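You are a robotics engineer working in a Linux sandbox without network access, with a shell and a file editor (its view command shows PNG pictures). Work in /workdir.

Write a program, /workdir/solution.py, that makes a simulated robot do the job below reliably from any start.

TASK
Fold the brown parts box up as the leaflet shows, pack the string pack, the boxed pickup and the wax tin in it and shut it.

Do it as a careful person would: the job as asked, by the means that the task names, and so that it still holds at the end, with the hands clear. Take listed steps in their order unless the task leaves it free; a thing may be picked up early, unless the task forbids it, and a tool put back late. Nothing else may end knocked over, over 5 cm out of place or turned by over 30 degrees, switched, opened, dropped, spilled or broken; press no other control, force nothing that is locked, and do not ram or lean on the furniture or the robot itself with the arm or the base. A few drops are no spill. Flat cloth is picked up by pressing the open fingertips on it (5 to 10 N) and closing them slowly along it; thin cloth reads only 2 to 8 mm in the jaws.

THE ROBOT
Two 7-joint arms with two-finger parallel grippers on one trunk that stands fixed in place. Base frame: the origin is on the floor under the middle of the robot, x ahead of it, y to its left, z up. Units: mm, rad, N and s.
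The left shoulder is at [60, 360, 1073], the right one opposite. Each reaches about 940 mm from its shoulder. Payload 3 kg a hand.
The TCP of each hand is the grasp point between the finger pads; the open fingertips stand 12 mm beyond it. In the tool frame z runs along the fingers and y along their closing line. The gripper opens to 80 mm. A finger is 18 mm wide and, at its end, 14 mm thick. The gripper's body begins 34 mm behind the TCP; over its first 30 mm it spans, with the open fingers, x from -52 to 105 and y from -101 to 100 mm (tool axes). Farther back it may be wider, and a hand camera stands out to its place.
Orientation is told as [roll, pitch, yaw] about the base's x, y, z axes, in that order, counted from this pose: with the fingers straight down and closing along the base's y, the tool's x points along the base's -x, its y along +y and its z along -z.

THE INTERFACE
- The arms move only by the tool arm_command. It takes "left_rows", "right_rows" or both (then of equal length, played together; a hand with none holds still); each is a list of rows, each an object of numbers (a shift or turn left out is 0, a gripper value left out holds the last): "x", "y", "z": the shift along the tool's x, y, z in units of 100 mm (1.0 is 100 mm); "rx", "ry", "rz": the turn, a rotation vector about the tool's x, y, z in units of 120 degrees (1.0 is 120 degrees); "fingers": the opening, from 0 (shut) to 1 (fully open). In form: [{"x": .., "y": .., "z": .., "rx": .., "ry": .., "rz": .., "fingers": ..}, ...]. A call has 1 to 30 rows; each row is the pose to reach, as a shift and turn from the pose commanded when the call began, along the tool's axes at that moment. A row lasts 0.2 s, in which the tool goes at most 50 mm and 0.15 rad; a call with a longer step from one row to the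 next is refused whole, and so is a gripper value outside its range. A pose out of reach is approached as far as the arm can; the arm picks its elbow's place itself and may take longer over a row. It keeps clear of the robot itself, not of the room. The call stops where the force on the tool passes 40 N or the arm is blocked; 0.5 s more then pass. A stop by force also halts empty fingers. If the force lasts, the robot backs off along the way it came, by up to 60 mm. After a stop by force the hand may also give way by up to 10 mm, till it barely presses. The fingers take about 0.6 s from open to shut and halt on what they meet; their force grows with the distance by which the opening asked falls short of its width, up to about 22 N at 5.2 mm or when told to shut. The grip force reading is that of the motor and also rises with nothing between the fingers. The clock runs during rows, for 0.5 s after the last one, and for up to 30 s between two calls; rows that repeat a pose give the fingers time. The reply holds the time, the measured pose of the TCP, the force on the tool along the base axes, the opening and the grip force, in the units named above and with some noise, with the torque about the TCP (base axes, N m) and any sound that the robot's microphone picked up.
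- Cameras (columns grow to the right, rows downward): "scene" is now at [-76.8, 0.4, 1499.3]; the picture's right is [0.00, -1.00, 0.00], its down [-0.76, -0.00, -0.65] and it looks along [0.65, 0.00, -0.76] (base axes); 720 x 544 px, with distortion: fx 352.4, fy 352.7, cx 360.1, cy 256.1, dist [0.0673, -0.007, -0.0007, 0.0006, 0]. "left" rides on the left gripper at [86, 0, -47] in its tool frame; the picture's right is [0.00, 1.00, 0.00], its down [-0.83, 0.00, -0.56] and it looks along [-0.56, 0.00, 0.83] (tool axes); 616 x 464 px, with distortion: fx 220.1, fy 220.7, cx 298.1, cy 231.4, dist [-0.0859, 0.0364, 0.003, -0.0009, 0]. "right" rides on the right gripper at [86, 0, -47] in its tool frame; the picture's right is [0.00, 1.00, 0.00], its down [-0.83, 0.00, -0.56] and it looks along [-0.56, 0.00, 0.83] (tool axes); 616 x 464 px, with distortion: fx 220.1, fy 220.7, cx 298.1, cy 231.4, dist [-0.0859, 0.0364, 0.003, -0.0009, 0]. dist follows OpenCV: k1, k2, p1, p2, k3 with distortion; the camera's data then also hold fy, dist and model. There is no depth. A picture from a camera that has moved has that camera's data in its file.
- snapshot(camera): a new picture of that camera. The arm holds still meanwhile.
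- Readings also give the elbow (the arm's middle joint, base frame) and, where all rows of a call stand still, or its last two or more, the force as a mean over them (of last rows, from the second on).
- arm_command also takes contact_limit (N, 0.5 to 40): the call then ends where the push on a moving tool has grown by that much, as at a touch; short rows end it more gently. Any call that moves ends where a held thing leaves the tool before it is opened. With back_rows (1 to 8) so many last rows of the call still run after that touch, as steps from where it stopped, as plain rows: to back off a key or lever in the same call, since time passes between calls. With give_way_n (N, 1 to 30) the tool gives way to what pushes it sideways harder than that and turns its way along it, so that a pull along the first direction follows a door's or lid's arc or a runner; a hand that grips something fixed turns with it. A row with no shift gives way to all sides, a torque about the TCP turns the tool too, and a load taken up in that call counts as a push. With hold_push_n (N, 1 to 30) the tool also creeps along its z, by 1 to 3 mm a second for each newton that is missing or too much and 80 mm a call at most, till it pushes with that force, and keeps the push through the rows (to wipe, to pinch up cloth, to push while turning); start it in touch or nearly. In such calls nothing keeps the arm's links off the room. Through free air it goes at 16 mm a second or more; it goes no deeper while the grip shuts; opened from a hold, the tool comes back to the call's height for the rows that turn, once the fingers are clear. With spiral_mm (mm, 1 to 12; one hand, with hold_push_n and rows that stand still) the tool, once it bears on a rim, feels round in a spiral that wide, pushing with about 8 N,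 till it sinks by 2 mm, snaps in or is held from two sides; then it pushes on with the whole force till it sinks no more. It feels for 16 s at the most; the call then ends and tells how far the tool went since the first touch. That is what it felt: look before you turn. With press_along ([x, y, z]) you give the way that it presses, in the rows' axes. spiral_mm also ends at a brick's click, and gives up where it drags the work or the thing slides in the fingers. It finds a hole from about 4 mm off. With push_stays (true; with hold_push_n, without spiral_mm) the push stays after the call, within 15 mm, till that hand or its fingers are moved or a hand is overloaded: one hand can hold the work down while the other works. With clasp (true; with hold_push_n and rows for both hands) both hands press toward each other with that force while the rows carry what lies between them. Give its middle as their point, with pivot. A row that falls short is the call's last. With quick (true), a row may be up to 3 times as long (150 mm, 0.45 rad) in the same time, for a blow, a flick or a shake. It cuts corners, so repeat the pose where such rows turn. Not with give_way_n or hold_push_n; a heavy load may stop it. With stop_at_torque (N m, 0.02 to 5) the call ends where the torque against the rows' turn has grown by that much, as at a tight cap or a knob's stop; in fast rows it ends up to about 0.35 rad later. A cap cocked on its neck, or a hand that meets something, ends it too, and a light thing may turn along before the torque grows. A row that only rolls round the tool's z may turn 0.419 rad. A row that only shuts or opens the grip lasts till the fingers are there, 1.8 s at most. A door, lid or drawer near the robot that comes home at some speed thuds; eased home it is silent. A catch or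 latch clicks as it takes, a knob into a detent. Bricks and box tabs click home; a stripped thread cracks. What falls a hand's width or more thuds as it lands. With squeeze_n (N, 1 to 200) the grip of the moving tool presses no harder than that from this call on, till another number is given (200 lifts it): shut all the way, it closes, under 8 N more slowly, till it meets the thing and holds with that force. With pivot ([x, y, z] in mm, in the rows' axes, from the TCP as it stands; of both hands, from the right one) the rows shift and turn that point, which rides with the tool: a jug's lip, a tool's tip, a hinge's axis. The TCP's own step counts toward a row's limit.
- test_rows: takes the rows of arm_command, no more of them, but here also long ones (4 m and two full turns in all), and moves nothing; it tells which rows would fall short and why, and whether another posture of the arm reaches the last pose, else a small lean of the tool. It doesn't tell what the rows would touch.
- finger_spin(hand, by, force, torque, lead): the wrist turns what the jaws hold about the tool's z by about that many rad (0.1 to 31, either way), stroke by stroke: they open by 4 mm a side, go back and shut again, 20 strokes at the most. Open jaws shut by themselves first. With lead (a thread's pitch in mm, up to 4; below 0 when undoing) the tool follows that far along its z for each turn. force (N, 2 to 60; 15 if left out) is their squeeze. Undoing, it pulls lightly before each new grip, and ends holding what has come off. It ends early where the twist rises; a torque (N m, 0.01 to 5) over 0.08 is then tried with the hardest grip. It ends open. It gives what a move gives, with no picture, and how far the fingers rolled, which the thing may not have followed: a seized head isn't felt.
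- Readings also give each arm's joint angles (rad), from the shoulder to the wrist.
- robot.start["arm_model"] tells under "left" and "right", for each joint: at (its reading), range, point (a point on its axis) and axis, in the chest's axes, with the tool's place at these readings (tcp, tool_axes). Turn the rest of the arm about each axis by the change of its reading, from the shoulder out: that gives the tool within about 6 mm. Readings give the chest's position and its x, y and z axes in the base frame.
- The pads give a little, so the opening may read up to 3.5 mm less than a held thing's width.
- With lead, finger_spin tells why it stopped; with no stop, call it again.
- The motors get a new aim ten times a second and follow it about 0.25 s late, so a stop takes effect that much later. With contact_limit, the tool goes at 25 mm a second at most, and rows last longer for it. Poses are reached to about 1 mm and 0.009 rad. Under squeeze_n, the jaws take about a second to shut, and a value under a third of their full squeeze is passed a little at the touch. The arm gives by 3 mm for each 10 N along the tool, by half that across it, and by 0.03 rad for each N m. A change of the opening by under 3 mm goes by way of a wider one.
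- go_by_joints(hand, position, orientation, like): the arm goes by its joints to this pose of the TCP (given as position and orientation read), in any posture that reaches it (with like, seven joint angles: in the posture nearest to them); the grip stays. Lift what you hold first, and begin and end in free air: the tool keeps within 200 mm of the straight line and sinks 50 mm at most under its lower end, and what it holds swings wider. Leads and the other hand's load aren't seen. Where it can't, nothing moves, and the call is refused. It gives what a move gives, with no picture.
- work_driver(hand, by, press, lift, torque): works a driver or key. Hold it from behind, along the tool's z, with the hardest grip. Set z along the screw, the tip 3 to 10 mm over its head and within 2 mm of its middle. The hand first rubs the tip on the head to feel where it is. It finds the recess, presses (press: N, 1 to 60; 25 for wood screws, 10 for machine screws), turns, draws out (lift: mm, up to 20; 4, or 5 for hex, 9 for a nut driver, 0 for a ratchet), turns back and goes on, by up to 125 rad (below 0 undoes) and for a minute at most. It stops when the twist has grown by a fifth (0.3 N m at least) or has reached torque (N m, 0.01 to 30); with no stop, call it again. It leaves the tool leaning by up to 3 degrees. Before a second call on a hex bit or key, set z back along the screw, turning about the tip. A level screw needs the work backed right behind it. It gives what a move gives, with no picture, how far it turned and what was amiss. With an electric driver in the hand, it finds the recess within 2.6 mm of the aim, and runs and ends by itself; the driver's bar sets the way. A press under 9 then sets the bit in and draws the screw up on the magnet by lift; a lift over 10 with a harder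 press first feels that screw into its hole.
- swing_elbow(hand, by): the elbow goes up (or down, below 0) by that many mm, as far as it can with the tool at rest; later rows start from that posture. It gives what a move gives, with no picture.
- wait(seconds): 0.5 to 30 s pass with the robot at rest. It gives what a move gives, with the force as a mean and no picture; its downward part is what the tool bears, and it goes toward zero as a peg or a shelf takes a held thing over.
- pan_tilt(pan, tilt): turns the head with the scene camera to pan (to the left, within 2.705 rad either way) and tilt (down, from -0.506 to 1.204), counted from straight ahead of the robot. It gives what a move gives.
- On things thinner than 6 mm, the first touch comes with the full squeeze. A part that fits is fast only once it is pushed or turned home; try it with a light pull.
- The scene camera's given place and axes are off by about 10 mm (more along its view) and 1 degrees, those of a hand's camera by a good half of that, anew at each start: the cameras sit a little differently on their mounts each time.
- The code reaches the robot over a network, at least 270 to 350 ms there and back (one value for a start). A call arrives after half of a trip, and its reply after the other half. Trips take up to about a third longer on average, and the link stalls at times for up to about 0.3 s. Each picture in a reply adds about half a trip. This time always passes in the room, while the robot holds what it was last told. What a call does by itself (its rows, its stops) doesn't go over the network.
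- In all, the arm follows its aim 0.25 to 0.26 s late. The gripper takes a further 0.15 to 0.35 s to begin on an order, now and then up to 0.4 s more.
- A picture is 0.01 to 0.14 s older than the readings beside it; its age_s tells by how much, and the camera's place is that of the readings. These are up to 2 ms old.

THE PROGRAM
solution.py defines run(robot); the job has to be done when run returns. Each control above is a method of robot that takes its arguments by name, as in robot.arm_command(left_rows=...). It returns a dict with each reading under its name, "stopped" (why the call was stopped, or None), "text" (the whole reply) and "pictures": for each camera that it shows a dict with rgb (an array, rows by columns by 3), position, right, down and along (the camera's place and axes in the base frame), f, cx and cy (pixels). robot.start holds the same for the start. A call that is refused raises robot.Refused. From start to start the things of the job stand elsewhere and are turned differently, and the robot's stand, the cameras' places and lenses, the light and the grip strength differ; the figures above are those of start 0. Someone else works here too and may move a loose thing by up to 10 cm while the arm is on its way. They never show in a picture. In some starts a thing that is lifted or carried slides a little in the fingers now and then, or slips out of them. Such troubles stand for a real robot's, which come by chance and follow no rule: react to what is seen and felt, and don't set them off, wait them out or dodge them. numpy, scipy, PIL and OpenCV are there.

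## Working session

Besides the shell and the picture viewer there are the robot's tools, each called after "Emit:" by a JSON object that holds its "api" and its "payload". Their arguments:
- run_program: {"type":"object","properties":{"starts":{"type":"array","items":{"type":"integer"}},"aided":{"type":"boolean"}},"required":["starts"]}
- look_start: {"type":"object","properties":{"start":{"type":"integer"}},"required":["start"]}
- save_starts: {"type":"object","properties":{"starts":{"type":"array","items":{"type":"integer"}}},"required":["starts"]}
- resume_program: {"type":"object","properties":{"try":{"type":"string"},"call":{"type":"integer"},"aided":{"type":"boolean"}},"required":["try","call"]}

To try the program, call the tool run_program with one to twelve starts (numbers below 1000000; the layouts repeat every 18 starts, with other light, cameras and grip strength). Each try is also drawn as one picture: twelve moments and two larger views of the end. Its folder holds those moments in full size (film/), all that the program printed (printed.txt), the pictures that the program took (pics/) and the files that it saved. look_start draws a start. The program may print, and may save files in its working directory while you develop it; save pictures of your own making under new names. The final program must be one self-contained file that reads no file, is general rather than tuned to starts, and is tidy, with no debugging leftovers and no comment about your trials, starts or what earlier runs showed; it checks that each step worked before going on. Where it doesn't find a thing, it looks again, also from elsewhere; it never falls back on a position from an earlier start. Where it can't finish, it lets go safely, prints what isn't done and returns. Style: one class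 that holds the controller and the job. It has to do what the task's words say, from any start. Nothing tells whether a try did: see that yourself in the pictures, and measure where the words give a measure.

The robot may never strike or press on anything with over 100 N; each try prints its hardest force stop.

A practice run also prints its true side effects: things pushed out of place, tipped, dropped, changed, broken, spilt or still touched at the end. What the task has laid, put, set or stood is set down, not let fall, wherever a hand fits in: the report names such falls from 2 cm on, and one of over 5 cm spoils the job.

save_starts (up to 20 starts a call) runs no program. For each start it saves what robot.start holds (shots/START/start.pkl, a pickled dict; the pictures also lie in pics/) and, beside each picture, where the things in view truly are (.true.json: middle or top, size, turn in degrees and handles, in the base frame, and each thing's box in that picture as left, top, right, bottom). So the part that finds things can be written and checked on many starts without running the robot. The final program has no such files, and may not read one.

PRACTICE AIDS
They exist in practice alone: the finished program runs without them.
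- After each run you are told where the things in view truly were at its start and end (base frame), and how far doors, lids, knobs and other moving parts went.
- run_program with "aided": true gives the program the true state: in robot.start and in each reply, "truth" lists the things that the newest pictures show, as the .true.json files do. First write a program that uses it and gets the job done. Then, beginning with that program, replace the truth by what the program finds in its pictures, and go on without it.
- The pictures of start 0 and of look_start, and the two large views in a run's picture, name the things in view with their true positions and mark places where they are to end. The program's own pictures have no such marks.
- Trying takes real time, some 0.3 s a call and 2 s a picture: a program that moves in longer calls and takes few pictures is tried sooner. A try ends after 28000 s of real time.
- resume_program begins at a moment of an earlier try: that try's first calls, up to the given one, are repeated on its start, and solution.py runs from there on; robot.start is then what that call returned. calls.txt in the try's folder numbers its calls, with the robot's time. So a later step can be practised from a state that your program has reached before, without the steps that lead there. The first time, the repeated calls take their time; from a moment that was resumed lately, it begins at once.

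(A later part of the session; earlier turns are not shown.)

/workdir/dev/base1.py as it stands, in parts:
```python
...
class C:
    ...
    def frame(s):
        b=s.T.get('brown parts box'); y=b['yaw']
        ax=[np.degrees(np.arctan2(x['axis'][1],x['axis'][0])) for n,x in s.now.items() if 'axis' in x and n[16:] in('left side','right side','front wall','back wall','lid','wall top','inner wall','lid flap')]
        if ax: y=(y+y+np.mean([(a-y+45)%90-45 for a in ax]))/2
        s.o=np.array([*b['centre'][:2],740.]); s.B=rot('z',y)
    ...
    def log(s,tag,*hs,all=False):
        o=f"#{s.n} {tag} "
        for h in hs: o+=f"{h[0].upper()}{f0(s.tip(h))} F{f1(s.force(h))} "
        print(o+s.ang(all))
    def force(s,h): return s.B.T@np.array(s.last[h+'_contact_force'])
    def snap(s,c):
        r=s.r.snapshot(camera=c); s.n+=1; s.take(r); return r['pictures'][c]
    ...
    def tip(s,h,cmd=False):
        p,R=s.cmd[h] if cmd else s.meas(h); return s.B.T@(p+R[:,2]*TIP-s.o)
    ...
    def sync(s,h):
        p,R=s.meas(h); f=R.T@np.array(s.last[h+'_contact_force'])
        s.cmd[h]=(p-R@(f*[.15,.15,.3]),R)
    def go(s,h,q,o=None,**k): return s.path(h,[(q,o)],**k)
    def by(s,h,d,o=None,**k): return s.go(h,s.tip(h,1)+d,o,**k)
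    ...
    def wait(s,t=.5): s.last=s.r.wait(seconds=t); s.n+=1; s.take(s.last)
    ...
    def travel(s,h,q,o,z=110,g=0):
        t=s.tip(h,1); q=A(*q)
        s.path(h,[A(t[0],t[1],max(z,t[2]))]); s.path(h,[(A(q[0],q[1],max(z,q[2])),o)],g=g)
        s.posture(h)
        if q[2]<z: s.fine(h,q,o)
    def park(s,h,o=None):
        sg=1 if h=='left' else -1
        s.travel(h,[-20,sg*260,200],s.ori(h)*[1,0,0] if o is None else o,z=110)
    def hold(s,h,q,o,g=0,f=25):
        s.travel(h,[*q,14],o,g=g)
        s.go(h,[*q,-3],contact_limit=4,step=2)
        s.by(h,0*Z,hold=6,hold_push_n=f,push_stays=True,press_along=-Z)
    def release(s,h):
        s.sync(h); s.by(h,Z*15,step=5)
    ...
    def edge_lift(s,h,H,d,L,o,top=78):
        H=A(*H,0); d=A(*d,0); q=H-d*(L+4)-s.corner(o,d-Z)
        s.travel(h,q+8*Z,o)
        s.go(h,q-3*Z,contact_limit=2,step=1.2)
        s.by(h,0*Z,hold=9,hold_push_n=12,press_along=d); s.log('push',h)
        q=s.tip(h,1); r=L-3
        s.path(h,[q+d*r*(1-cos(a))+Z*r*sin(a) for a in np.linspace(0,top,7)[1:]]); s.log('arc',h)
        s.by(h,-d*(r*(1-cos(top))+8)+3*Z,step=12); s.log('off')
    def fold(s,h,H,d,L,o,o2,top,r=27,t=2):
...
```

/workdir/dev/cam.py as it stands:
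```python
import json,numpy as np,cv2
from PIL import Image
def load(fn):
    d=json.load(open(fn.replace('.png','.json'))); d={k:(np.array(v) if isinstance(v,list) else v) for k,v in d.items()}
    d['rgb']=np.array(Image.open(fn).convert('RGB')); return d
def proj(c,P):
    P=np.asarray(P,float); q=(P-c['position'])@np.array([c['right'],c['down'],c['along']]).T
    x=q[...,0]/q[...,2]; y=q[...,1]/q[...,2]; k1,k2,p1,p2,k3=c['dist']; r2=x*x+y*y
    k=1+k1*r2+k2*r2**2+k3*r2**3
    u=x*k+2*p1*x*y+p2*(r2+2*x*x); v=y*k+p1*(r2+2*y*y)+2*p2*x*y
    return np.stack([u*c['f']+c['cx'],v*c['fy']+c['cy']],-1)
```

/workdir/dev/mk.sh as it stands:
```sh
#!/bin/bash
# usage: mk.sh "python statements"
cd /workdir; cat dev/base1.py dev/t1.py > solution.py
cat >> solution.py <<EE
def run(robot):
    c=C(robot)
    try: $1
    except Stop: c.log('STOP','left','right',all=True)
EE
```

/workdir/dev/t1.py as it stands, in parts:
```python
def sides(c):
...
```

View /workdir/runs/030_start3/film.png

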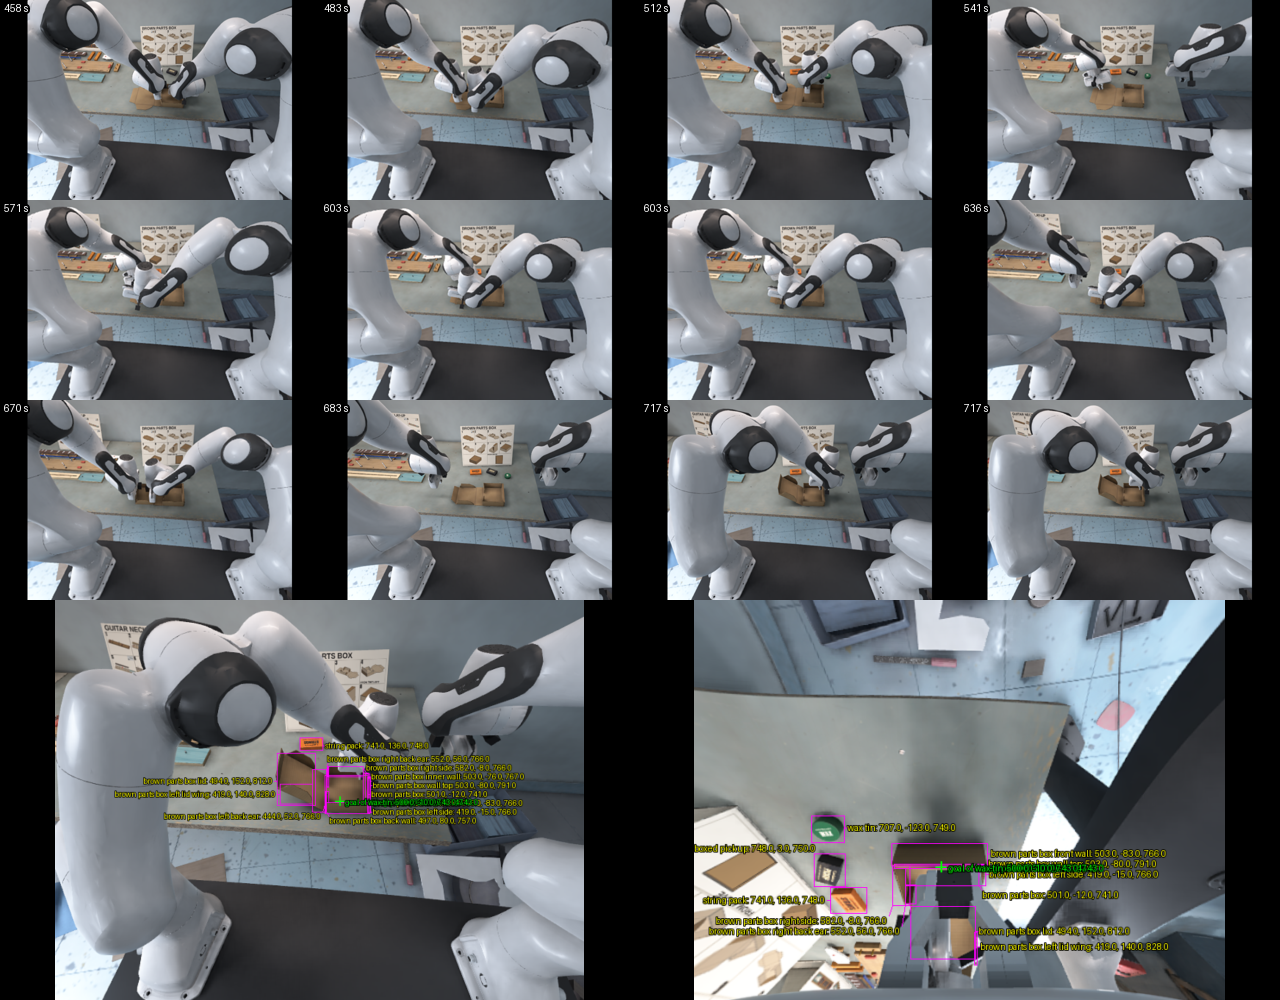

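```bash
cd /workdir; cat runs/030_start3/printed.txt | cut -c1-200 | head -90; cat runs/032_start3/printed.txt | cut -c1-200
```

```text
#15 sweep R[-69 39 13] F[0.1 -0.3 0.4] box[0 0 2]y-1t0 Ls=91 Rs=90 LBe=143 RBe=76 I=91 
#16 pinch [-76.9 38.2 12.6] F[2 -0 -0] g=10.9/1 S=91.0,90.1 FTI=nan,nan,90.9 tab nan,nan
#16 pinch R[-77 38 13] F[1.5 -0.5 -0.5] box[3 0 2]y0t0 LBe=172 
#19 set box[3 0 2]y0t0 LBe=97 
#25 sweep R[71 40 14] F[0.3 0.6 -0.2] box[0 0 2]y0t0 RBe=143 
#26 pinch [78.5 38.5 11.8] F[-1 -0 0] g=10.8/0 S=90.9,90.0 FTI=nan,nan,91.0 tab nan,nan
#26 pinch R[78 39 12] F[-1.0 -0.1 0.4] box[0 0 2]y0t0 RBe=170 
#29 set box[0 0 2]y0t0 RBe=97 
#36 start box[0 0 2]y0t0 Ls=91 Rs=90 LBe=97 RBe=97 F=89 T=88 I=91 B=-0 Lid=0 Lw=1 Rw=1 Fl=0 
#48 push R[-126 217 3] F[-12.5 -0.7 2.6] box[1 -1 2]y0t0 
#49 arc R[-92 217 41] F[-4.9 0.2 3.5] box[7 0 2]y0t0 Lw=75 
#50 off box[7 0 2]y0t0 Lw=36 
#54 fold R[-49 219 13] F[0.5 -0.3 2.8] box[3 -1 2]y1t0 Lw=166 
#55 set box[3 -1 2]y1t0 Lw=95 
#67 hold R[-44 206 4] F[-6.1 -9.3 24.0] box[0 0 2]y1t0 
#73 push L[125 193 6] F[12.4 -1.7 -0.6] box[0 1 2]y1t0 Rw=3 
#74 arc L[93 194 43] F[3.1 -0.8 2.2] box[1 1 2]y1t0 Rw=81 
#75 off box[1 1 2]y1t0 Rw=40 
#79 fold L[49 190 16] F[2.3 -0.2 1.3] box[0 1 2]y1t0 Rw=164 
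#80 set box[0 1 2]y1t0 Rw=93 
  posture [-1.0 0.0 1.0 2.6 -0.1 0.5 -1.4] [-0.3 0.0 0.4 2.6 -0.0 0.5 -1.5] [-0.7 0.0 0.7 2.6 -0.0 0.5 -1.4] None
#90 hold R[2 133 3] F[-7.2 -7.2 24.3] box[1 -0 2]y2t0 
#96 push L[2 304 -0] F[-1.5 12.4 3.6] box[1 -0 2]y2t0 
#97 arc L[2 272 40] F[-3.3 7.5 17.0] box[2 -0 2]y2t0 Fl=77 
#98 off box[2 -0 2]y2t0 Fl=37 
#102 fold L[-1 262 28] F[0.1 3.9 -0.5] box[0 0 2]y2t0 Fl=93 
#103 set box[0 0 2]y2t0 Fl=50 
#109 end box[-1 0 2]y2t0 Ls=91 Rs=90 LBe=97 RBe=97 F=89 T=88 I=91 B=-0 Lid=0 Lw=95 Rw=93 Fl=50 
#117 pinch L[-0 -69 22] F[-0.0 -0.1 -0.7] box[-0 -1 2]y2t0 LFe=90 I=93 
#118 tilt L[-1 -39 91] F[-0.0 -0.5 1.1] box[-1 12 41]y2t28 B=20 Lid=8 
#119 tilt L[-1 19 134] F[-0.2 -0.2 1.4] box[-1 38 65]y2t58 B=55 Lid=3 
#120 tilt L[0 67 143] F[0.8 -0.6 2.0] box[1 60 72]y2t78 B=78 Lid=0 
#121 tilt L[-0 92 142] F[0.2 0.9 1.9] box[-1 72 73]y2t89 B=89 
#123 down L[1 -69 24] F[0.1 0.7 0.9] box[1 -1 2]y2t0 T=85 I=95 B=38 
#126 end box[1 -1 1]y2t0 Ls=91 Rs=90 LFe=90 LBe=96 RBe=96 F=89 T=84 I=95 B=38 Lid=-0 Lw=95 
#3 lid 25 L[-1 69 73] F[-0.2 1.4 1.8] box[1 -0 1]y2t0 Ls=91 Rs=90 LFe=90 LBe=96 RBe=96 F=90 T=84 I=95 B=91 Lid=26 Lw=95 Rw=93 
#5 lid 45 L[0 52 62] F[-1.3 1.8 1.7] box[1 -0 2]y2t0 Lid=44 Fl=50 
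#7 lid 57 L[0 50 61] F[-1.4 5.8 4.7] box[2 -2 1]y2t0 Lid=52 
#9 lid 66 L[1 50 64] F[-2.6 12.6 14.6] box[2 -2 1]y2t0 Lid=55 Fl=37 
#10 ready box[1 -4 1]y1t0 Ls=91 Rs=90 LFe=90 LBe=96 RBe=96 F=90 T=84 I=95 B=91 Lid=58 Lw=94 Rw=93 Fl=59 
#11 tuck R[0 -81 77] F[-0.7 -2.7 -1.5] L[0 47 59] F[0.4 3.3 5.6] box[2 -4 1]y2t0 Lid=60 Fl=79 
#12 tuck R[0 -76 71] F[0.8 -3.2 -1.9] L[-0 47 59] F[-1.1 2.7 5.1] box[2 -4 1]y2t0 Fl=89 
#13 tuck R[0 -67 68] F[-1.2 -3.4 -0.6] L[-0 47 59] F[0.1 3.4 4.5] box[2 -4 1]y2t0 Fl=102 
#14 tuck R[1 -67 64] F[-0.4 -2.3 -0.3] L[-0 47 58] F[1.5 1.7 2.4] box[2 -3 1]y2t0 Fl=100 
#16 lid L[0 46 60] F[-2.0 6.8 12.8] R[1 -69 62] F[0.8 -3.8 -4.8] box[2 -6 1]y2t0 Lid=62 Fl=102 
#18 lid L[2 45 61] F[0.2 2.1 9.7] R[1 -68 61] F[-0.5 -2.3 -3.2] box[3 -7 1]y1t0 B=89 Lid=74 Fl=113 
#21 lid L[0 44 49] F[-0.2 -0.1 2.3] box[2 -8 1]y1t0 LBe=90 RBe=90 B=87 Lid=87 Fl=91 
#23 lid L[-1 44 45] F[0.8 0.3 1.6] box[1 -7 1]y1t0 Lid=95 Fl=85 
#25 lid L[-1 43 46] F[-0.4 -0.4 5.6] box[2 -7 1]y1t0 
#29 end box[1 -5 1]y1t0 Ls=90 Rs=90 LFe=90 F=90 T=83 I=96 B=88 Lid=95 Lw=94 Rw=93 Fl=84 
#31 end box[1 -5 1]y1t0 Ls=90 Rs=90 LFe=90 F=90 T=83 I=96 B=88 Lid=95 Lw=94 Rw=93 Fl=84 
```

```bash
cd /workdir/dev; cat > top.py <<'E'
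from cam import *
import json
ims=[]
xs=np.arange(1150,250,-3.6); ys=np.arange(700,-700,-3.6)
X,Y=np.meshgrid(xs,ys,indexing='ij'); P=np.stack([X,Y,0*X+742],-1)
for s in range(18):
    c=load(f'../shots/{s}/pics/000_scene.png'); m=proj(c,P).astype(np.float32)
    im=cv2.remap(c['rgb'],m[...,0],m[...,1],cv2.INTER_LINEAR)
    f=lambda x,y:(int((700-y)/3.6),int((1150-x)/3.6))
    cv2.drawMarker(im,f(500,0),(255,0,0),0,8); cv2.putText(im,str(s),(5,20),0,.7,(255,255,0),2)
    ims.append(im)
Image.fromarray(np.vstack([np.hstack(ims[i:i+3]) for i in range(0,18,3)])).save('/tmp/top.png')
t=json.load(open('../shots/3/pics/000_scene.true.json'))
print([x['name'] for x in t['things']])
E
python3 top.py
```

```text
['brown parts box', 'string pack', 'brown parts box inside', 'boxed pickup', 'wax tin', 'brown parts box right lid wing', 'brown parts box lid flap', 'brown parts box lid', 'brown parts box right back ear', 'brown parts box inner wall', 'brown parts box wall top', 'brown parts box back wall', 'brown parts box front wall', 'brown parts box right front ear', 'brown parts box left lid wing', 'pin block']
```

View /tmp/top.png

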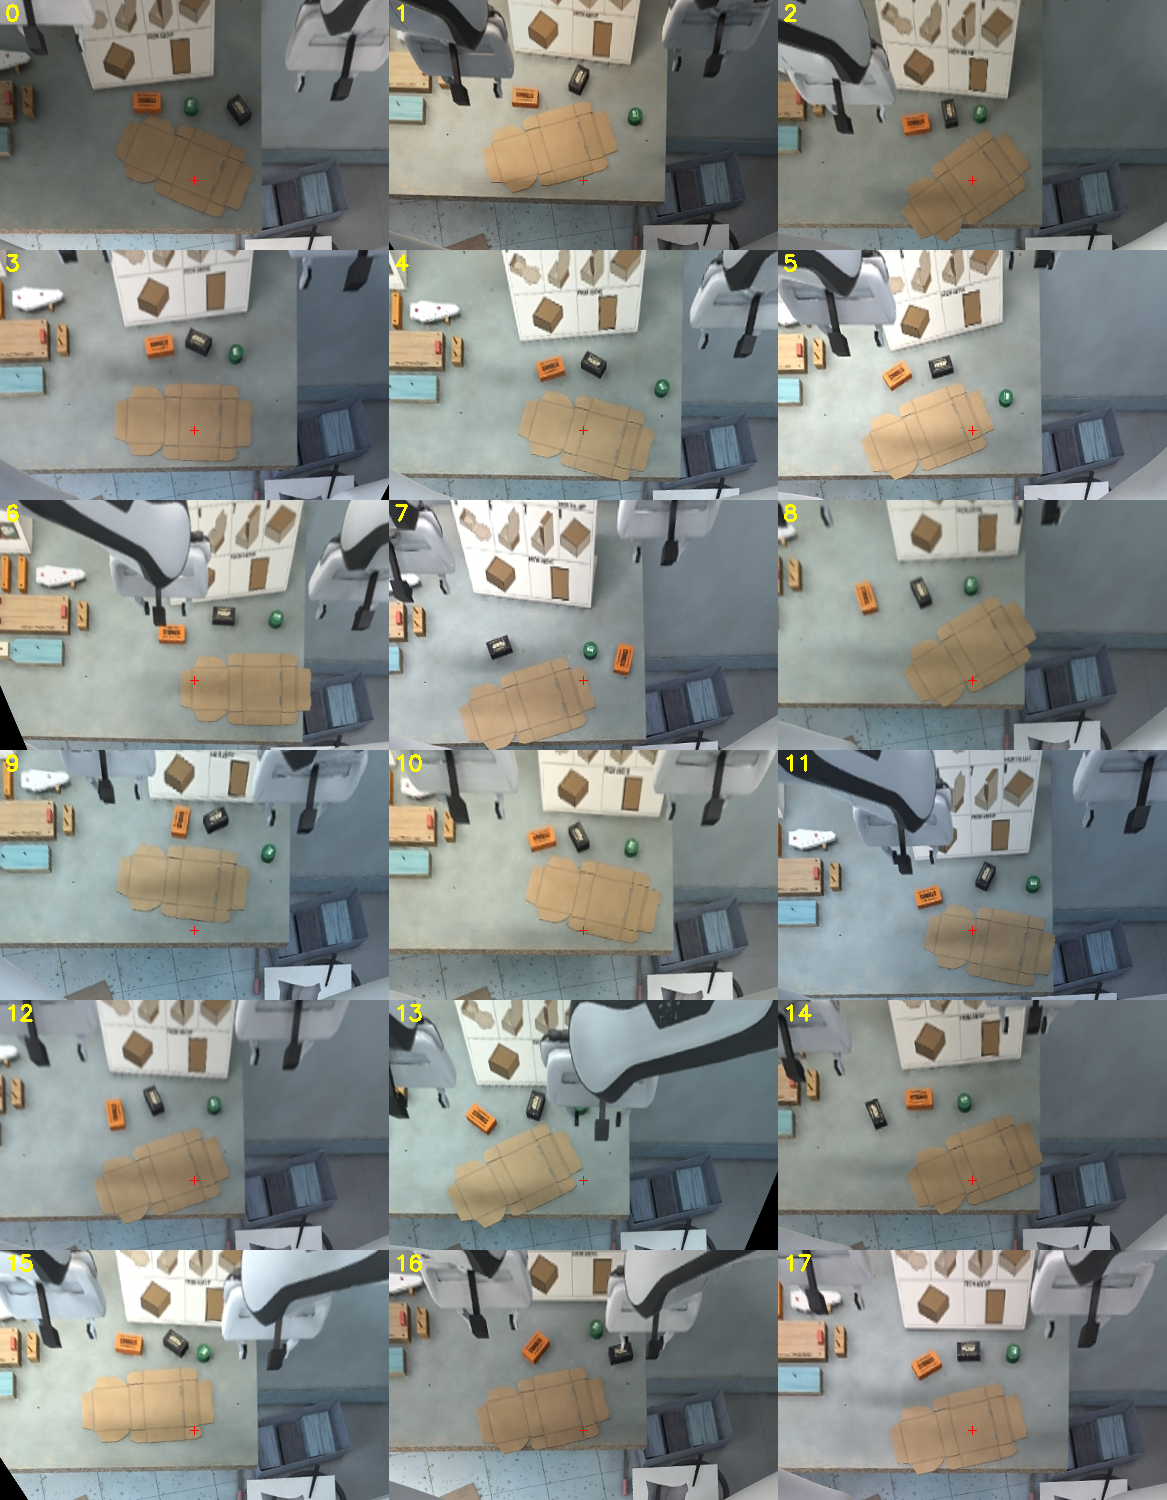

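```bash
cd /workdir; cat >> dev/t1.py <<'E'
def test_drag(c):
    h='right'; c.park('left'); c.snap('scene'); c.frame()
    c.hold(h,[0,40],(0,0,0),g=80,f=10)
    y=np.degrees(np.arctan2(c.B[1,0],c.B[0,0])); q=c.B.T@(A(c.o[0]-10,40,743)-c.o); q[2]=c.tip(h,1)[2]
    c.go(h,q,(-y,0,0),step=12,hold_push_n=10); c.log('dragged',h); c.release(h); c.park(h); c.snap('scene'); print(c.T['brown parts box'])
    c.frame(); sides(c)
def test_pack(c):
    c.park('left'); c.park('right')
    for h,n,w,at in (('left','string pack',54,(-24,8)),('left','boxed pickup',46,0),('right','wax tin',50,0)):
        c.snap('scene'); c.frame(); t=c.T[n]; q=c.B.T@(A(*t['centre'])-c.o); y=(t['yaw']-2+150)%180-150 if w!=50 else 0
        c.travel(h,[q[0],q[1],6],(y,0,0),g=80); c.by(h,0*Z,g=0,hold=6); c.by(h,Z*20); c.wait(10); f1_=c.force(h); print(c.last[h+'_grip_width']); c.snap(h)
        c.by(h,-Z*20); c.by(h,0*Z,g=80,hold=5); c.by(h,Z*20); c.wait(10); print(n,'weight',np.round(c.force(h)-f1_,2).tolist())
        if not at: c.park(h); continue
        c.by(h,-Z*20); c.by(h,0*Z,g=0,hold=6); c.travel(h,[*at,9.5],(-90,0,0),g=None); c.log('placed',h); c.by(h,0*Z,g=w+4,hold=5); c.log('open',h)
        c.travel(h,[22,8,9],(-90,0,0),g=0); c.snap(h); c.log('push',h); print(c.B.T@(A(*c.T[n]['centre'])-c.o))
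        c.by(h,A(-23,0,0),step=4); c.snap(h); c.log('pushed',h); print(c.B.T@(A(*c.T[n]['centre'])-c.o)); c.park(h)
E
dev/mk.sh "test_drag(c)"
```

```text
(no output)
```

Emit:
{"api": "run_program", "payload": {"starts": [2,6], "aided": true}}

```text
start 2: the program ran to its end; ended at 17 s after 10 calls; force stops 1, the hardest at 40 N; side effects: order is still touched; picture: runs/034_start2/film.png
truly, at the start (base frame, mm): brown parts box middle [503.0, -6.0, 741.0], turned 36.0 degrees; string pack middle [687.0, 217.0, 748.0], turned 100.0 degrees; brown parts box inside top [502.0, -4.0, 743.0], turned 36.0 degrees; boxed pickup middle [724.0, 99.0, 750.0], turned -169.0 degrees; wax tin middle [724.0, -10.0, 749.0], turned 163.0 degrees; brown parts box right lid wing middle [470.0, 205.0, 741.0], turned to 0.0 degrees (shut 90.0, open 0.0); brown parts box lid flap middle [344.0, 217.0, 741.0], turned to 0.0 degrees (shut 90.0, open 0.0); brown parts box lid middle [394.0, 146.0, 741.0], turned to -0.0 degrees (shut 90.0, open 0.0); brown parts box right back ear middle [533.0, 134.0, 741.0], turned to 0.0 degrees (shut 90.0, open 0.0); brown parts box back wall middle [447.0, 73.0, 741.0], turned to -0.0 degrees (shut 90.0, open 0.0); brown parts box inner wall middle [592.0, -129.0, 741.0], turned to -0.0 degrees (shut 90.0, open 0.0); brown parts box left lid wing middle [315.0, 93.0, 741.0], turned to 0.0 degrees (shut 90.0, open 0.0); brown parts box wall top middle [576.0, -107.0, 741.0], turned to -0.0 degrees (shut 90.0, open 0.0); brown parts box front wall middle [559.0, -84.0, 741.0], turned to -0.0 degrees (shut 90.0, open 0.0); brown parts box right side middle [589.0, 56.0, 741.0], turned to -0.0 degrees (shut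 90.0, open 0.0); brown parts box left front ear middle [474.0, -147.0, 741.0], turned to -0.0 degrees (shut 90.0, open 0.0)
truly, at the end (base frame, mm): brown parts box middle [509.0, 1.0, 741.0], turned 33.0 degrees; string pack middle [687.0, 217.0, 748.0], turned 100.0 degrees; brown parts box inside top [508.0, 2.0, 743.0], turned 33.0 degrees; boxed pickup middle [724.0, 99.0, 750.0], turned -169.0 degrees; wax tin middle [724.0, -10.0, 749.0], turned 163.0 degrees; brown parts box back wall middle [456.0, 81.0, 741.0], turned to -0.0 degrees (shut 90.0, open 0.0); brown parts box right side middle [598.0, 59.0, 742.0], turned to 0.1 degrees (shut 90.0, open 0.0); brown parts box right back ear middle [545.0, 139.0, 742.0], turned to 0.1 degrees (shut 90.0, open 0.0); brown parts box left side middle [420.0, -57.0, 742.0], turned to 0.1 degrees (shut 90.0, open 0.0); brown parts box left back ear middle [368.0, 23.0, 742.0], turned to 0.1 degrees (shut 90.0, open 0.0); brown parts box front wall middle [561.0, -80.0, 742.0], turned to 0.1 degrees (shut 90.0, open 0.0); brown parts box lid middle [407.0, 158.0, 742.0], turned to 0.0 degrees (shut 90.0, open 0.0); brown parts box wall top middle [576.0, -103.0, 742.0], turned to -0.0 degrees (shut 90.0, open 0.0); brown parts box right front ear middle [651.0, -23.0, 742.0], turned to 0.0 degrees (shut 90.0, open 0.0); brown parts box right lid wing middle [485.0, 212.0, 742.0], turned to 0.1 degrees (shut 90.0, open 0.0); brown parts box left front ear middle [473.0, -139.0, 742.0], turned to 0.0 degrees (shut 90.0, open 0.0)
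truly, parts that move: brown parts box right lid wing turns from 90 (shut) to 0 (open) degrees: 0 at the start, 0 to 0.1 on the way, 0.1 at the end; brown parts box lid flap turns from 90 (shut) to 0 (open) degrees: 0 at the start, 0 to 0 on the way, 0 at the end; brown parts box lid turns from 90 (shut) to 0 (open) degrees: -0 at the start, -0 to -0 on the way, 0 at the end; brown parts box right back ear turns from 90 (shut) to 0 (open) degrees: 0 at the start, 0 to 0.1 on the way, 0.1 at the end; brown parts box back wall turns from 90 (shut) to 0 (open) degrees: -0 at the start, -0 to -0 on the way, -0 at the end; brown parts box inner wall turns from 90 (shut) to 0 (open) degrees: -0 at the start, -0 to -0 on the way, -0 at the end; brown parts box left lid wing turns from 90 (shut) to 0 (open) degrees: 0 at the start, 0 to 0 on the way, 0 at the end; brown parts box wall top turns from 90 (shut) to 0 (open) degrees: -0 at the start, -0 to -0 on the way, -0 at the end
   !#10 stopped in row 5 (right hand): the force on the tool passed its limit at 40 N (the readings are from after the stop); the commanded pose is now the measured one
#10 STOP L[-20 258 200] F[-0.4 -0.2 0.6] R[14 44 3] F[-0.6 -0.3 1.1] box[9 2 1]y33t0 Ls=0 Rs=0 LFe=0 RFe=0 LBe=0 RBe=0 F=0 T=-0 B=0 Lid=-0 Rw=0

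start 6: the program ran to its end; ended at 16 s after 10 calls; force stops 1, the hardest at 40 N; side effects: order is still touched; picture: runs/034_start6/film.png
truly, at the start (base frame, mm): brown parts box middle [476.0, -234.0, 741.0], turned 1.0 degrees; string pack middle [661.0, 96.0, 748.0], turned -91.0 degrees; brown parts box inside top [476.0, -232.0, 743.0], turned 1.0 degrees; boxed pickup middle [728.0, -88.0, 750.0], turned -92.0 degrees; wax tin middle [722.0, -277.0, 749.0], turned 73.0 degrees; brown parts box lid flap middle [471.0, 40.0, 741.0], turned to 0.0 degrees (shut 90.0, open 0.0); brown parts box front wall middle [477.0, -330.0, 741.0], turned to -0.0 degrees (shut 90.0, open 0.0); brown parts box wall top middle [478.0, -358.0, 741.0], turned to -0.0 degrees (shut 90.0, open 0.0); brown parts box inner wall middle [478.0, -385.0, 741.0], turned to -0.0 degrees (shut 90.0, open 0.0); brown parts box left front ear middle [371.0, -333.0, 741.0], turned to -0.0 degrees (shut 90.0, open 0.0); brown parts box lid middle [473.0, -46.0, 741.0], turned to -0.0 degrees (shut 90.0, open 0.0); brown parts box right front ear middle [583.0, -329.0, 741.0], turned to -0.0 degrees (shut 90.0, open 0.0); brown parts box right lid wing middle [568.0, -42.0, 741.0], turned to 0.0 degrees (shut 90.0, open 0.0); brown parts box left lid wing middle [377.0, -45.0, 741.0], turned to 0.0 degrees (shut 90.0, open 0.0); brown parts box left side middle [370.0, -235.0, 741.0], turned to -0.0 degrees (shut 90.0, open 0.0); brown parts box right side middle [582.0, -232.0, 741.0], turned to -0.0 degrees (shut 90.0, open 0.0)
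truly, at the end (base frame, mm): brown parts box middle [476.0, -213.0, 742.0], turned 0.0 degrees; string pack middle [661.0, 96.0, 748.0], turned -91.0 degrees; brown parts box inside top [476.0, -212.0, 743.0], turned 0.0 degrees; boxed pickup middle [728.0, -88.0, 750.0], turned -92.0 degrees; wax tin middle [722.0, -277.0, 749.0], turned 73.0 degrees; brown parts box back wall middle [475.0, -117.0, 741.0], turned to -0.0 degrees (shut 90.0, open 0.0); brown parts box right back ear middle [581.0, -117.0, 742.0], turned to 0.2 degrees (shut 90.0, open 0.0); brown parts box left back ear middle [369.0, -118.0, 742.0], turned to 0.1 degrees (shut 90.0, open 0.0); brown parts box right side middle [582.0, -212.0, 742.0], turned to 0.1 degrees (shut 90.0, open 0.0); brown parts box left side middle [370.0, -214.0, 742.0], turned to 0.1 degrees (shut 90.0, open 0.0); brown parts box lid middle [475.0, -26.0, 742.0], turned to 0.0 degrees (shut 90.0, open 0.0); brown parts box front wall middle [477.0, -310.0, 742.0], turned to 0.0 degrees (shut 90.0, open 0.0); brown parts box right lid wing middle [570.0, -22.0, 742.0], turned to 0.1 degrees (shut 90.0, open 0.0); brown parts box left lid wing middle [379.0, -24.0, 742.0], turned to 0.1 degrees (shut 90.0, open 0.0); brown parts box wall top middle [477.0, -337.0, 742.0], turned to 0.0 degrees (shut 90.0, open 0.0); brown parts box right front ear middle [583.0, -310.0, 742.0], turned to -0.0 degrees (shut 90.0, open 0.0)
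truly, parts that move: brown parts box lid flap turns from 90 (shut) to 0 (open) degrees: 0 at the start, 0 to 0 on the way, 0 at the end; brown parts box front wall turns from 90 (shut) to 0 (open) degrees: -0 at the start, -0 to -0 on the way, 0 at the end; brown parts box wall top turns from 90 (shut) to 0 (open) degrees: -0 at the start, -0 to -0 on the way, 0 at the end; brown parts box inner wall turns from 90 (shut) to 0 (open) degrees: -0 at the start, -0 to -0 on the way, -0 at the end; brown parts box left front ear turns from 90 (shut) to 0 (open) degrees: -0 at the start, -0 to -0 on the way, -0 at the end; brown parts box lid turns from 90 (shut) to 0 (open) degrees: -0 at the start, -0 to -0 on the way, 0 at the end; brown parts box right front ear turns from 90 (shut) to 0 (open) degrees: -0 at the start, -0 to -0 on the way, -0 at the end; brown parts box right lid wing turns from 90 (shut) to 0 (open) degrees: 0 at the start, 0 to 0.1 on the way, 0.1 at the end
   !#10 stopped in row 5 (right hand): the force on the tool passed its limit at 40 N (the readings are from after the stop); the commanded pose is now the measured one
#10 STOP L[-20 260 199] F[-0.6 1.0 -0.7] R[2 78 3] F[0.4 0.2 2.6] box[0 21 1]y0t0 Ls=0 Rs=0 RFe=-0 LBe=0 RBe=0 F=0 T=0 B=-0 Lid=0 Lw=0 Rw=0
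```

```bash
cd /workdir; cat runs/034_start6/calls.txt | cut -c1-200; cat >> dev/t1.py <<'E'
def test_drag(c):
    h='right'; c.sync(h); c.log('start',h)
    for k in range(4): c.by(h,A(0,8,0),step=2,hold_push_n=10); c.log('slow hp',h)
    for k in range(4): c.by(h,A(0,12,0),step=4); c.log('plain',h)
    for k in range(2): c.by(h,A(0,30,0),step=10); c.log('plain fast',h)
    for k in range(2): c.by(h,A(0,30,0),step=5,hold_push_n=5); c.log('hp5',h)
    c.by(h,A(0,30,0),(-20,0,0),step=3); c.log('turn',h)
    c.by(h,A(0,30,0),(-40,0,0),step=3); c.log('turn',h)
    c.release(h); c.park(h); c.r.pan_tilt(pan=-1.5,tilt=0)
E
dev/mk.sh "test_drag(c)"
```

```text
1 1.4 s arm_command
2 3.2 s arm_command
3 3.5 s snapshot
4 4.6 s arm_command
5 6.5 s arm_command
6 8.1 s arm_command
7 9.3 s arm_command
8 11.8 s arm_command
9 14.0 s arm_command
10 15.8 s arm_command
```

Emit:
{"api": "resume_program", "payload": {"try": "034_start6", "call": 9, "aided": true}}

```text
start 6: the program ran to its end; ended at 27 s after 8 calls; force stops 0; side effects: order is still touched; order back is still touched; order lid is still touched; picture: runs/035_start6/film.png
truly, at the start (base frame, mm): brown parts box middle [476.0, -234.0, 741.0], turned 1.0 degrees; string pack middle [661.0, 96.0, 748.0], turned -91.0 degrees; brown parts box inside top [476.0, -232.0, 743.0], turned 1.0 degrees; boxed pickup middle [728.0, -88.0, 750.0], turned -92.0 degrees; wax tin middle [722.0, -277.0, 749.0], turned 73.0 degrees; brown parts box lid flap middle [471.0, 40.0, 741.0], turned to 0.0 degrees (shut 90.0, open 0.0); brown parts box front wall middle [477.0, -330.0, 741.0], turned to -0.0 degrees (shut 90.0, open 0.0); brown parts box wall top middle [478.0, -358.0, 741.0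], turned to -0.0 degrees (shut 90.0, open 0.0); brown parts box inner wall middle [478.0, -385.0, 741.0], turned to -0.0 degrees (shut 90.0, open 0.0); brown parts box left front ear middle [371.0, -333.0, 741.0], turned to -0.0 degrees (shut 90.0, open 0.0); brown parts box lid middle [473.0, -46.0, 741.0], turned to -0.0 degrees (shut 90.0, open 0.0); brown parts box right front ear middle [583.0, -329.0, 741.0], turned to -0.0 degrees (shut 90.0, open 0.0); brown parts box right lid wing middle [568.0, -42.0, 741.0], turned to 0.0 degrees (shut 90.0, open 0.0); brown parts box left lid wing middle [377.0, -45.0, 741.0], turned to 0.0 degrees (shut 90.0, open 0.0); brown parts box left side middle [370.0, -235.0, 741.0], turned to -0.0 degrees (shut 90.0, open 0.0); brown parts box right side middle [582.0, -232.0, 741.0], turned to -0.0 degrees (shut 90.0, open 0.0)
truly, at the end (base frame, mm): brown parts box middle [477.0, -189.0, 741.0], turned 0.0 degrees; string pack middle [661.0, 96.0, 748.0], turned -91.0 degrees; brown parts box inside top [477.0, -187.0, 743.0], turned 0.0 degrees; boxed pickup middle [728.0, -88.0, 750.0], turned -92.0 degrees; wax tin middle [722.0, -277.0, 749.0], turned 73.0 degrees; brown parts box back wall middle [477.0, -92.0, 741.0], turned to -0.0 degrees (shut 90.0, open 0.0); brown parts box left back ear middle [371.0, -93.0, 742.0], turned to 0.1 degrees (shut 90.0, open 0.0); brown parts box right back ear middle [583.0, -92.0, 742.0], turned to 0.1 degrees (shut 90.0, open 0.0); brown parts box lid middle [476.0, -1.0, 741.0], turned to 0.0 degrees (shut 90.0, open 0.0); brown parts box left side middle [371.0, -189.0, 742.0], turned to 0.1 degrees (shut 90.0, open 0.0); brown parts box right side middle [583.0, -188.0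, 742.0], turned to 0.1 degrees (shut 90.0, open 0.0); brown parts box left lid wing middle [381.0, 1.0, 742.0], turned to 0.1 degrees (shut 90.0, open 0.0); brown parts box right lid wing middle [572.0, 2.0, 742.0], turned to 0.1 degrees (shut 90.0, open 0.0); brown parts box front wall middle [478.0, -285.0, 742.0], turned to 0.0 degrees (shut 90.0, open 0.0); brown parts box wall top middle [478.0, -313.0, 742.0], turned to -0.0 degrees (shut 90.0, open 0.0); brown parts box left front ear middle [371.0, -287.0, 742.0], turned to -0.0 degrees (shut 90.0, open 0.0)
truly, parts that move: brown parts box lid flap turns from 90 (shut) to 0 (open) degrees: 0 at the start, 0 to 0 on the way, 0 at the end; brown parts box front wall turns from 90 (shut) to 0 (open) degrees: -0 at the start, -0 to -0 on the way, 0 at the end; brown parts box wall top turns from 90 (shut) to 0 (open) degrees: -0 at the start, -0 to -0 on the way, -0 at the end; brown parts box inner wall turns from 90 (shut) to 0 (open) degrees: -0 at the start, -0 to -0 on the way, -0 at the end; brown parts box left front ear turns from 90 (shut) to 0 (open) degrees: -0 at the start, -0 to -0 on the way, -0 at the end; brown parts box lid turns from 90 (shut) to 0 (open) degrees: -0 at the start, -0 to 0.1 on the way, 0 at the end; brown parts box right front ear turns from 90 (shut) to 0 (open) degrees: -0 at the start, -0 to -0 on the way, -0 at the end; brown parts box right lid wing turns from 90 (shut) to 0 (open) degrees: 0 at the start, 0 to 0.1 on the way, 0.1 at the end
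#0 start R[2 42 3] F[-3.5 -1.8 11.2] box[0 0 1]y1t0 
#1 slow hp R[2 48 3] F[-0.1 -4.2 9.8] box[1 4 1]y1t0 
#2 slow hp R[2 57 3] F[0.2 -4.2 9.6] box[1 9 1]y1t0 
#3 slow hp R[2 64 3] F[-2.0 -4.4 9.6] box[1 14 1]y1t0 
#4 slow hp R[2 73 3] F[1.2 -3.4 7.6] box[1 19 1]y1t0 
#5 plain R[2 85 3] F[-0.8 -3.8 12.7] box[1 26 1]y0t0 
#6 plain R[1 96 3] F[-2.7 -3.9 11.6] box[1 34 1]y0t0 
#7 plain R[2 108 3] F[-1.5 -4.2 12.0] box[2 41 1]y0t0 
   !#8 right hand out of reach, approached as far as the arm can: row 3 (row 3: the arm would meet the other arm; short by 6.0 mm and 0.0 rad)
   !#8 short right [0 -7 2] [2 114 3] [0.4 0.5 0.1 2.4 -0.2 0.2 0.6]
#8 STOP L[-21 260 200] F[0.6 -0.1 -0.3] R[2 114 3] F[-0.8 -4.7 12.5] box[2 45 1]y0t0 Ls=0 Rs=0 LFe=-0 LBe=0 RBe=0 F=0 T=-0 B=-0 Lid=0 Lw=0 Rw=0
```

```bash
cd /workdir; python3 - <<'E'
s=open('dev/base1.py').read()
s=s.replace("s.travel(h,[-20,sg*260,200],","s.travel(h,s.B.T@(A(470,sg*400,940)-s.o),")
open('dev/base1.py','w').write(s)
E
cat >> dev/t1.py <<'E'
def test_drag(c):
    c.park('right',(0,0,0)); c.park('left',(0,0,0)); c.snap('scene'); c.frame()
    c.hold('left',[50,40],(0,20,18))
    c.edge_lift('right',[-81.5,35],[1,0],49.5,(0,0,-15)); c.frame()
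    c.fold('right',[-81.5,-40],[1,0],49.5,(0,0,-18),(0,-10,-20),148)
    c.release('left'); c.park('left'); c.frame(); h='right'
    y=np.degrees(np.arctan2(c.B[1,0],c.B[0,0]))
    c.travel(h,[-83,20,22],(90,0,0),g=36); c.by(h,0*Z,g=0,hold=5); c.log('pinch',h)
    q=c.B.T@(A(c.o[0]-20-83,20+20,763)-c.o)
    c.go(h,q,(90-y,0,0),step=15); c.log('dragged',h); c.by(h,0*Z,g=36,hold=3); c.park(h); c.snap('scene'); print(c.T['brown parts box']['centre'],c.T['brown parts box']['yaw'])
    c.frame(); c.log('end',all=True); c.r.pan_tilt(pan=-1.5,tilt=0)
E
dev/mk.sh "test_drag(c)"
```

```text
(no output)
```

Emit:
{"api": "run_program", "payload": {"starts": [2,6], "aided": true}}

```text
start 2: the program ran to its end; ended at 77 s after 39 calls; force stops 0; side effects: none; picture: runs/036_start2/film.png
truly, at the start (base frame, mm): brown parts box middle [503.0, -6.0, 741.0], turned 36.0 degrees; string pack middle [687.0, 217.0, 748.0], turned 100.0 degrees; brown parts box inside top [502.0, -4.0, 743.0], turned 36.0 degrees; boxed pickup middle [724.0, 99.0, 750.0], turned -169.0 degrees; wax tin middle [724.0, -10.0, 749.0], turned 163.0 degrees; brown parts box right lid wing middle [470.0, 205.0, 741.0], turned to 0.0 degrees (shut 90.0, open 0.0); brown parts box lid flap middle [344.0, 217.0, 741.0], turned to 0.0 degrees (shut 90.0, open 0.0); brown parts box lid middle [394.0, 146.0, 741.0], turned to -0.0 degrees (shut 90.0, open 0.0); brown parts box right back ear middle [533.0, 134.0, 741.0], turned to 0.0 degrees (shut 90.0, open 0.0); brown parts box back wall middle [447.0, 73.0, 741.0], turned to -0.0 degrees (shut 90.0, open 0.0); brown parts box inner wall middle [592.0, -129.0, 741.0], turned to -0.0 degrees (shut 90.0, open 0.0);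 brown parts box left lid wing middle [315.0, 93.0, 741.0], turned to 0.0 degrees (shut 90.0, open 0.0); brown parts box wall top middle [576.0, -107.0, 741.0], turned to -0.0 degrees (shut 90.0, open 0.0); brown parts box front wall middle [559.0, -84.0, 741.0], turned to -0.0 degrees (shut 90.0, open 0.0); brown parts box right side middle [589.0, 56.0, 741.0], turned to -0.0 degrees (shut 90.0, open 0.0); brown parts box left front ear middle [474.0, -147.0, 741.0], turned to -0.0 degrees (shut 90.0, open 0.0)
truly, at the end (base frame, mm): brown parts box middle [484.0, 19.0, 741.0], turned 0.0 degrees; string pack middle [687.0, 217.0, 748.0], turned 100.0 degrees; brown parts box inside top [484.0, 20.0, 743.0], turned 0.0 degrees; boxed pickup middle [724.0, 99.0, 750.0], turned -169.0 degrees; wax tin middle [724.0, -10.0, 749.0], turned 163.0 degrees; brown parts box lid flap middle [485.0, 292.0, 742.0], turned to 0.0 degrees (shut 90.0, open 0.0); brown parts box lid middle [485.0, 206.0, 742.0], turned to 0.0 degrees (shut 90.0, open 0.0); brown parts box left lid wing middle [389.0, 209.0, 742.0], turned to 0.1 degrees (shut 90.0, open 0.0); brown parts box right lid wing middle [580.0, 209.0, 742.0], turned to 0.1 degrees (shut 90.0, open 0.0); brown parts box inner wall middle [484.0, -133.0, 742.0], turned to -0.0 degrees (shut 90.0, open 0.0); brown parts box left back ear middle [398.0, 114.0, 765.0], turned to -0.6 degrees (shut 90.0, open 0.0); brown parts box back wall middle [484.0, 115.0, 741.0], turned to 0.0 degrees (shut 90.0, open 0.0); brown parts box wall top middle [484.0, -106.0, 742.0], turned to -0.0 degrees (shut 90.0, open 0.0); brown parts box right back ear middle [590.0, 114.0, 742.0], turned to 0.1 degrees (shut 90.0, open 0.0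); brown parts box left front ear middle [397.0, -79.0, 765.0], turned to -0.5 degrees (shut 90.0, open 0.0); brown parts box front wall middle [484.0, -78.0, 742.0], turned to 0.0 degrees (shut 90.0, open 0.0)
truly, parts that move: brown parts box right lid wing turns from 90 (shut) to 0 (open) degrees: 0 at the start, 0 to 0.1 on the way, 0.1 at the end; brown parts box lid flap turns from 90 (shut) to 0 (open) degrees: 0 at the start, 0 to 0 on the way, 0 at the end; brown parts box lid turns from 90 (shut) to 0 (open) degrees: -0 at the start, -0.1 to -0 on the way, 0 at the end; brown parts box right back ear turns from 90 (shut) to 0 (open) degrees: 0 at the start, 0 to 0.1 on the way, 0.1 at the end; brown parts box back wall turns from 90 (shut) to 0 (open) degrees: -0 at the start, -0 to 0.1 on the way, 0 at the end; brown parts box inner wall turns from 90 (shut) to 0 (open) degrees: -0 at the start, -0 to -0 on the way, -0 at the end; brown parts box left lid wing turns from 90 (shut) to 0 (open) degrees: 0 at the start, 0 to 0.1 on the way, 0.1 at the end; brown parts box wall top turns from 90 (shut) to 0 (open) degrees: -0 at the start, -0 to -0 on the way, -0 at the end
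#17 push R[-138 45 4] F[-12.2 -0.1 3.0] box[1 1 1]y36t0 
#18 arc R[-99 45 50] F[-3.7 2.2 3.6] box[1 0 1]y36t0 Ls=80 
#19 off box[1 0 1]y36t0 Ls=39 
#23 fold R[-69 -29 21] F[-8.9 -2.7 4.6] box[2 -1 1]y37t0 Ls=139 LFe=-9 LBe=-9 
#24 set box[2 -1 1]y37t0 Ls=78 LFe=-0 LBe=-1 
#32 pinch R[-83 20 23] F[-0.5 0.6 0.6] box[-1 -0 2]y37t0 Ls=90 
#33 dragged R[-56 97 23] F[-0.3 -0.1 0.9] box[-4 32 2]y0t0 
[484.0, 19.0, 741.0] 0.0
#38 end box[0 0 1]y0t0 Ls=80 Rs=1 LFe=-0 LBe=-1 RBe=0 T=-0 I=-0 B=0 Lid=0 Lw=0 Rw=0 Fl=0

start 6: the program ran to its end; ended at 86 s after 40 calls; force stops 0; side effects: none; picture: runs/036_start6/film.png
truly, at the start (base frame, mm): brown parts box middle [476.0, -234.0, 741.0], turned 1.0 degrees; string pack middle [661.0, 96.0, 748.0], turned -91.0 degrees; brown parts box inside top [476.0, -232.0, 743.0], turned 1.0 degrees; boxed pickup middle [728.0, -88.0, 750.0], turned -92.0 degrees; wax tin middle [722.0, -277.0, 749.0], turned 73.0 degrees; brown parts box lid flap middle [471.0, 40.0, 741.0], turned to 0.0 degrees (shut 90.0, open 0.0); brown parts box front wall middle [477.0, -330.0, 741.0], turned to -0.0 degrees (shut 90.0, open 0.0); brown parts box wall top middle [478.0, -358.0, 741.0], turned to -0.0 degrees (shut 90.0, open 0.0); brown parts box inner wall middle [478.0, -385.0, 741.0], turned to -0.0 degrees (shut 90.0, open 0.0); brown parts box left front ear middle [371.0, -333.0, 741.0], turned to -0.0 degrees (shut 90.0, open 0.0); brown parts box lid middle [473.0, -46.0, 741.0], turned to -0.0 degrees (shut 90.0, open 0.0); brown parts box right front ear middle [583.0, -329.0, 741.0], turned to -0.0 degrees (shut 90.0, open 0.0); brown parts box right lid wing middle [568.0, -42.0, 741.0], turned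 to 0.0 degrees (shut 90.0, open 0.0); brown parts box left lid wing middle [377.0, -45.0, 741.0], turned to 0.0 degrees (shut 90.0, open 0.0); brown parts box left side middle [370.0, -235.0, 741.0], turned to -0.0 degrees (shut 90.0, open 0.0); brown parts box right side middle [582.0, -232.0, 741.0], turned to -0.0 degrees (shut 90.0, open 0.0)
truly, at the end (base frame, mm): brown parts box middle [457.0, 20.0, 741.0], turned 0.0 degrees; string pack middle [661.0, 96.0, 748.0], turned -91.0 degrees; brown parts box inside top [457.0, 22.0, 743.0], turned 0.0 degrees; boxed pickup middle [728.0, -88.0, 750.0], turned -92.0 degrees; wax tin middle [722.0, -277.0, 749.0], turned 73.0 degrees; brown parts box lid flap middle [458.0, 294.0, 742.0], turned to 0.0 degrees (shut 90.0, open 0.0); brown parts box lid middle [458.0, 208.0, 742.0], turned to -0.1 degrees (shut 90.0, open 0.0); brown parts box right lid wing middle [553.0, 210.0, 742.0], turned to 0.1 degrees (shut 90.0, open 0.0); brown parts box left lid wing middle [362.0, 211.0, 742.0], turned to 0.0 degrees (shut 90.0, open 0.0); pin block middle [718.0, 415.0, 749.0], turned -90.0 degrees; brown parts box inner wall middle [456.0, -131.0, 742.0], turned to -0.0 degrees (shut 90.0, open 0.0); brown parts box back wall middle [457.0, 117.0, 742.0], turned to 0.1 degrees (shut 90.0, open 0.0); brown parts box left back ear middle [370.0, 117.0, 765.0], turned to -1.0 degrees (shut 90.0, open 0.0); brown parts box wall top middle [456.0, -104.0, 742.0], turned to 0.0 degrees (shut 90.0, open 0.0); brown parts box right back ear middle [563.0, 116.0, 742.0], turned to 0.1 degrees (shut 90.0, open 0.0); brown parts box front wall middle [456.0, -76.0, 742.0], turned to 0.2 degrees (shut 90.0, open 0.0)
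truly, parts that move: brown parts box lid flap turns from 90 (shut) to 0 (open) degrees: 0 at the start, 0 to 0 on the way, 0 at the end; brown parts box front wall turns from 90 (shut) to 0 (open) degrees: -0 at the start, -0 to 0.2 on the way, 0.2 at the end; brown parts box wall top turns from 90 (shut) to 0 (open) degrees: -0 at the start, -0 to -0 on the way, 0 at the end; brown parts box inner wall turns from 90 (shut) to 0 (open) degrees: -0 at the start, -0 to -0 on the way, -0 at the end; brown parts box left front ear turns from 90 (shut) to 0 (open) degrees: -0 at the start, -5.8 to -0 on the way, -0.9 at the end; brown parts box lid turns from 90 (shut) to 0 (open) degrees: -0 at the start, -0.1 to -0 on the way, -0.1 at the end; brown parts box right front ear turns from 90 (shut) to 0 (open) degrees: -0 at the start, -0 to -0 on the way, -0 at the end; brown parts box right lid wing turns from 90 (shut) to 0 (open) degrees: 0 at the start, 0 to 0.1 on the way, 0.1 at the end
#18 push R[-138 49 4] F[-11.0 -0.6 5.3] box[1 -0 1]y1t0 
#19 arc R[-98 48 50] F[-3.6 -0.4 2.2] box[3 -0 1]y1t0 Ls=78 
#20 off box[3 -0 1]y1t0 Ls=37 
#24 fold R[-68 -28 23] F[-4.7 -0.1 6.6] box[1 -1 1]y2t0 Ls=137 LFe=-6 LBe=-6 
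#25 set box[1 -1 1]y2t0 Ls=77 LFe=-1 LBe=-1 
#33 pinch R[-83 20 22] F[-1.5 1.4 2.9] box[-1 -1 1]y2t0 Ls=90 
#34 dragged R[-93 278 23] F[-0.3 -0.1 -0.1] box[-12 255 2]y0t0 
[457.0, 20.0, 741.0] 0.0
#39 end box[0 0 1]y0t0 Ls=77 LBe=-1 T=0 I=-0 B=0 Lid=-0 Lw=0 Rw=0 Fl=0
```

```bash
cd /workdir; dev/mk.sh "test_pack(c)"
```

```text
(no output)
```

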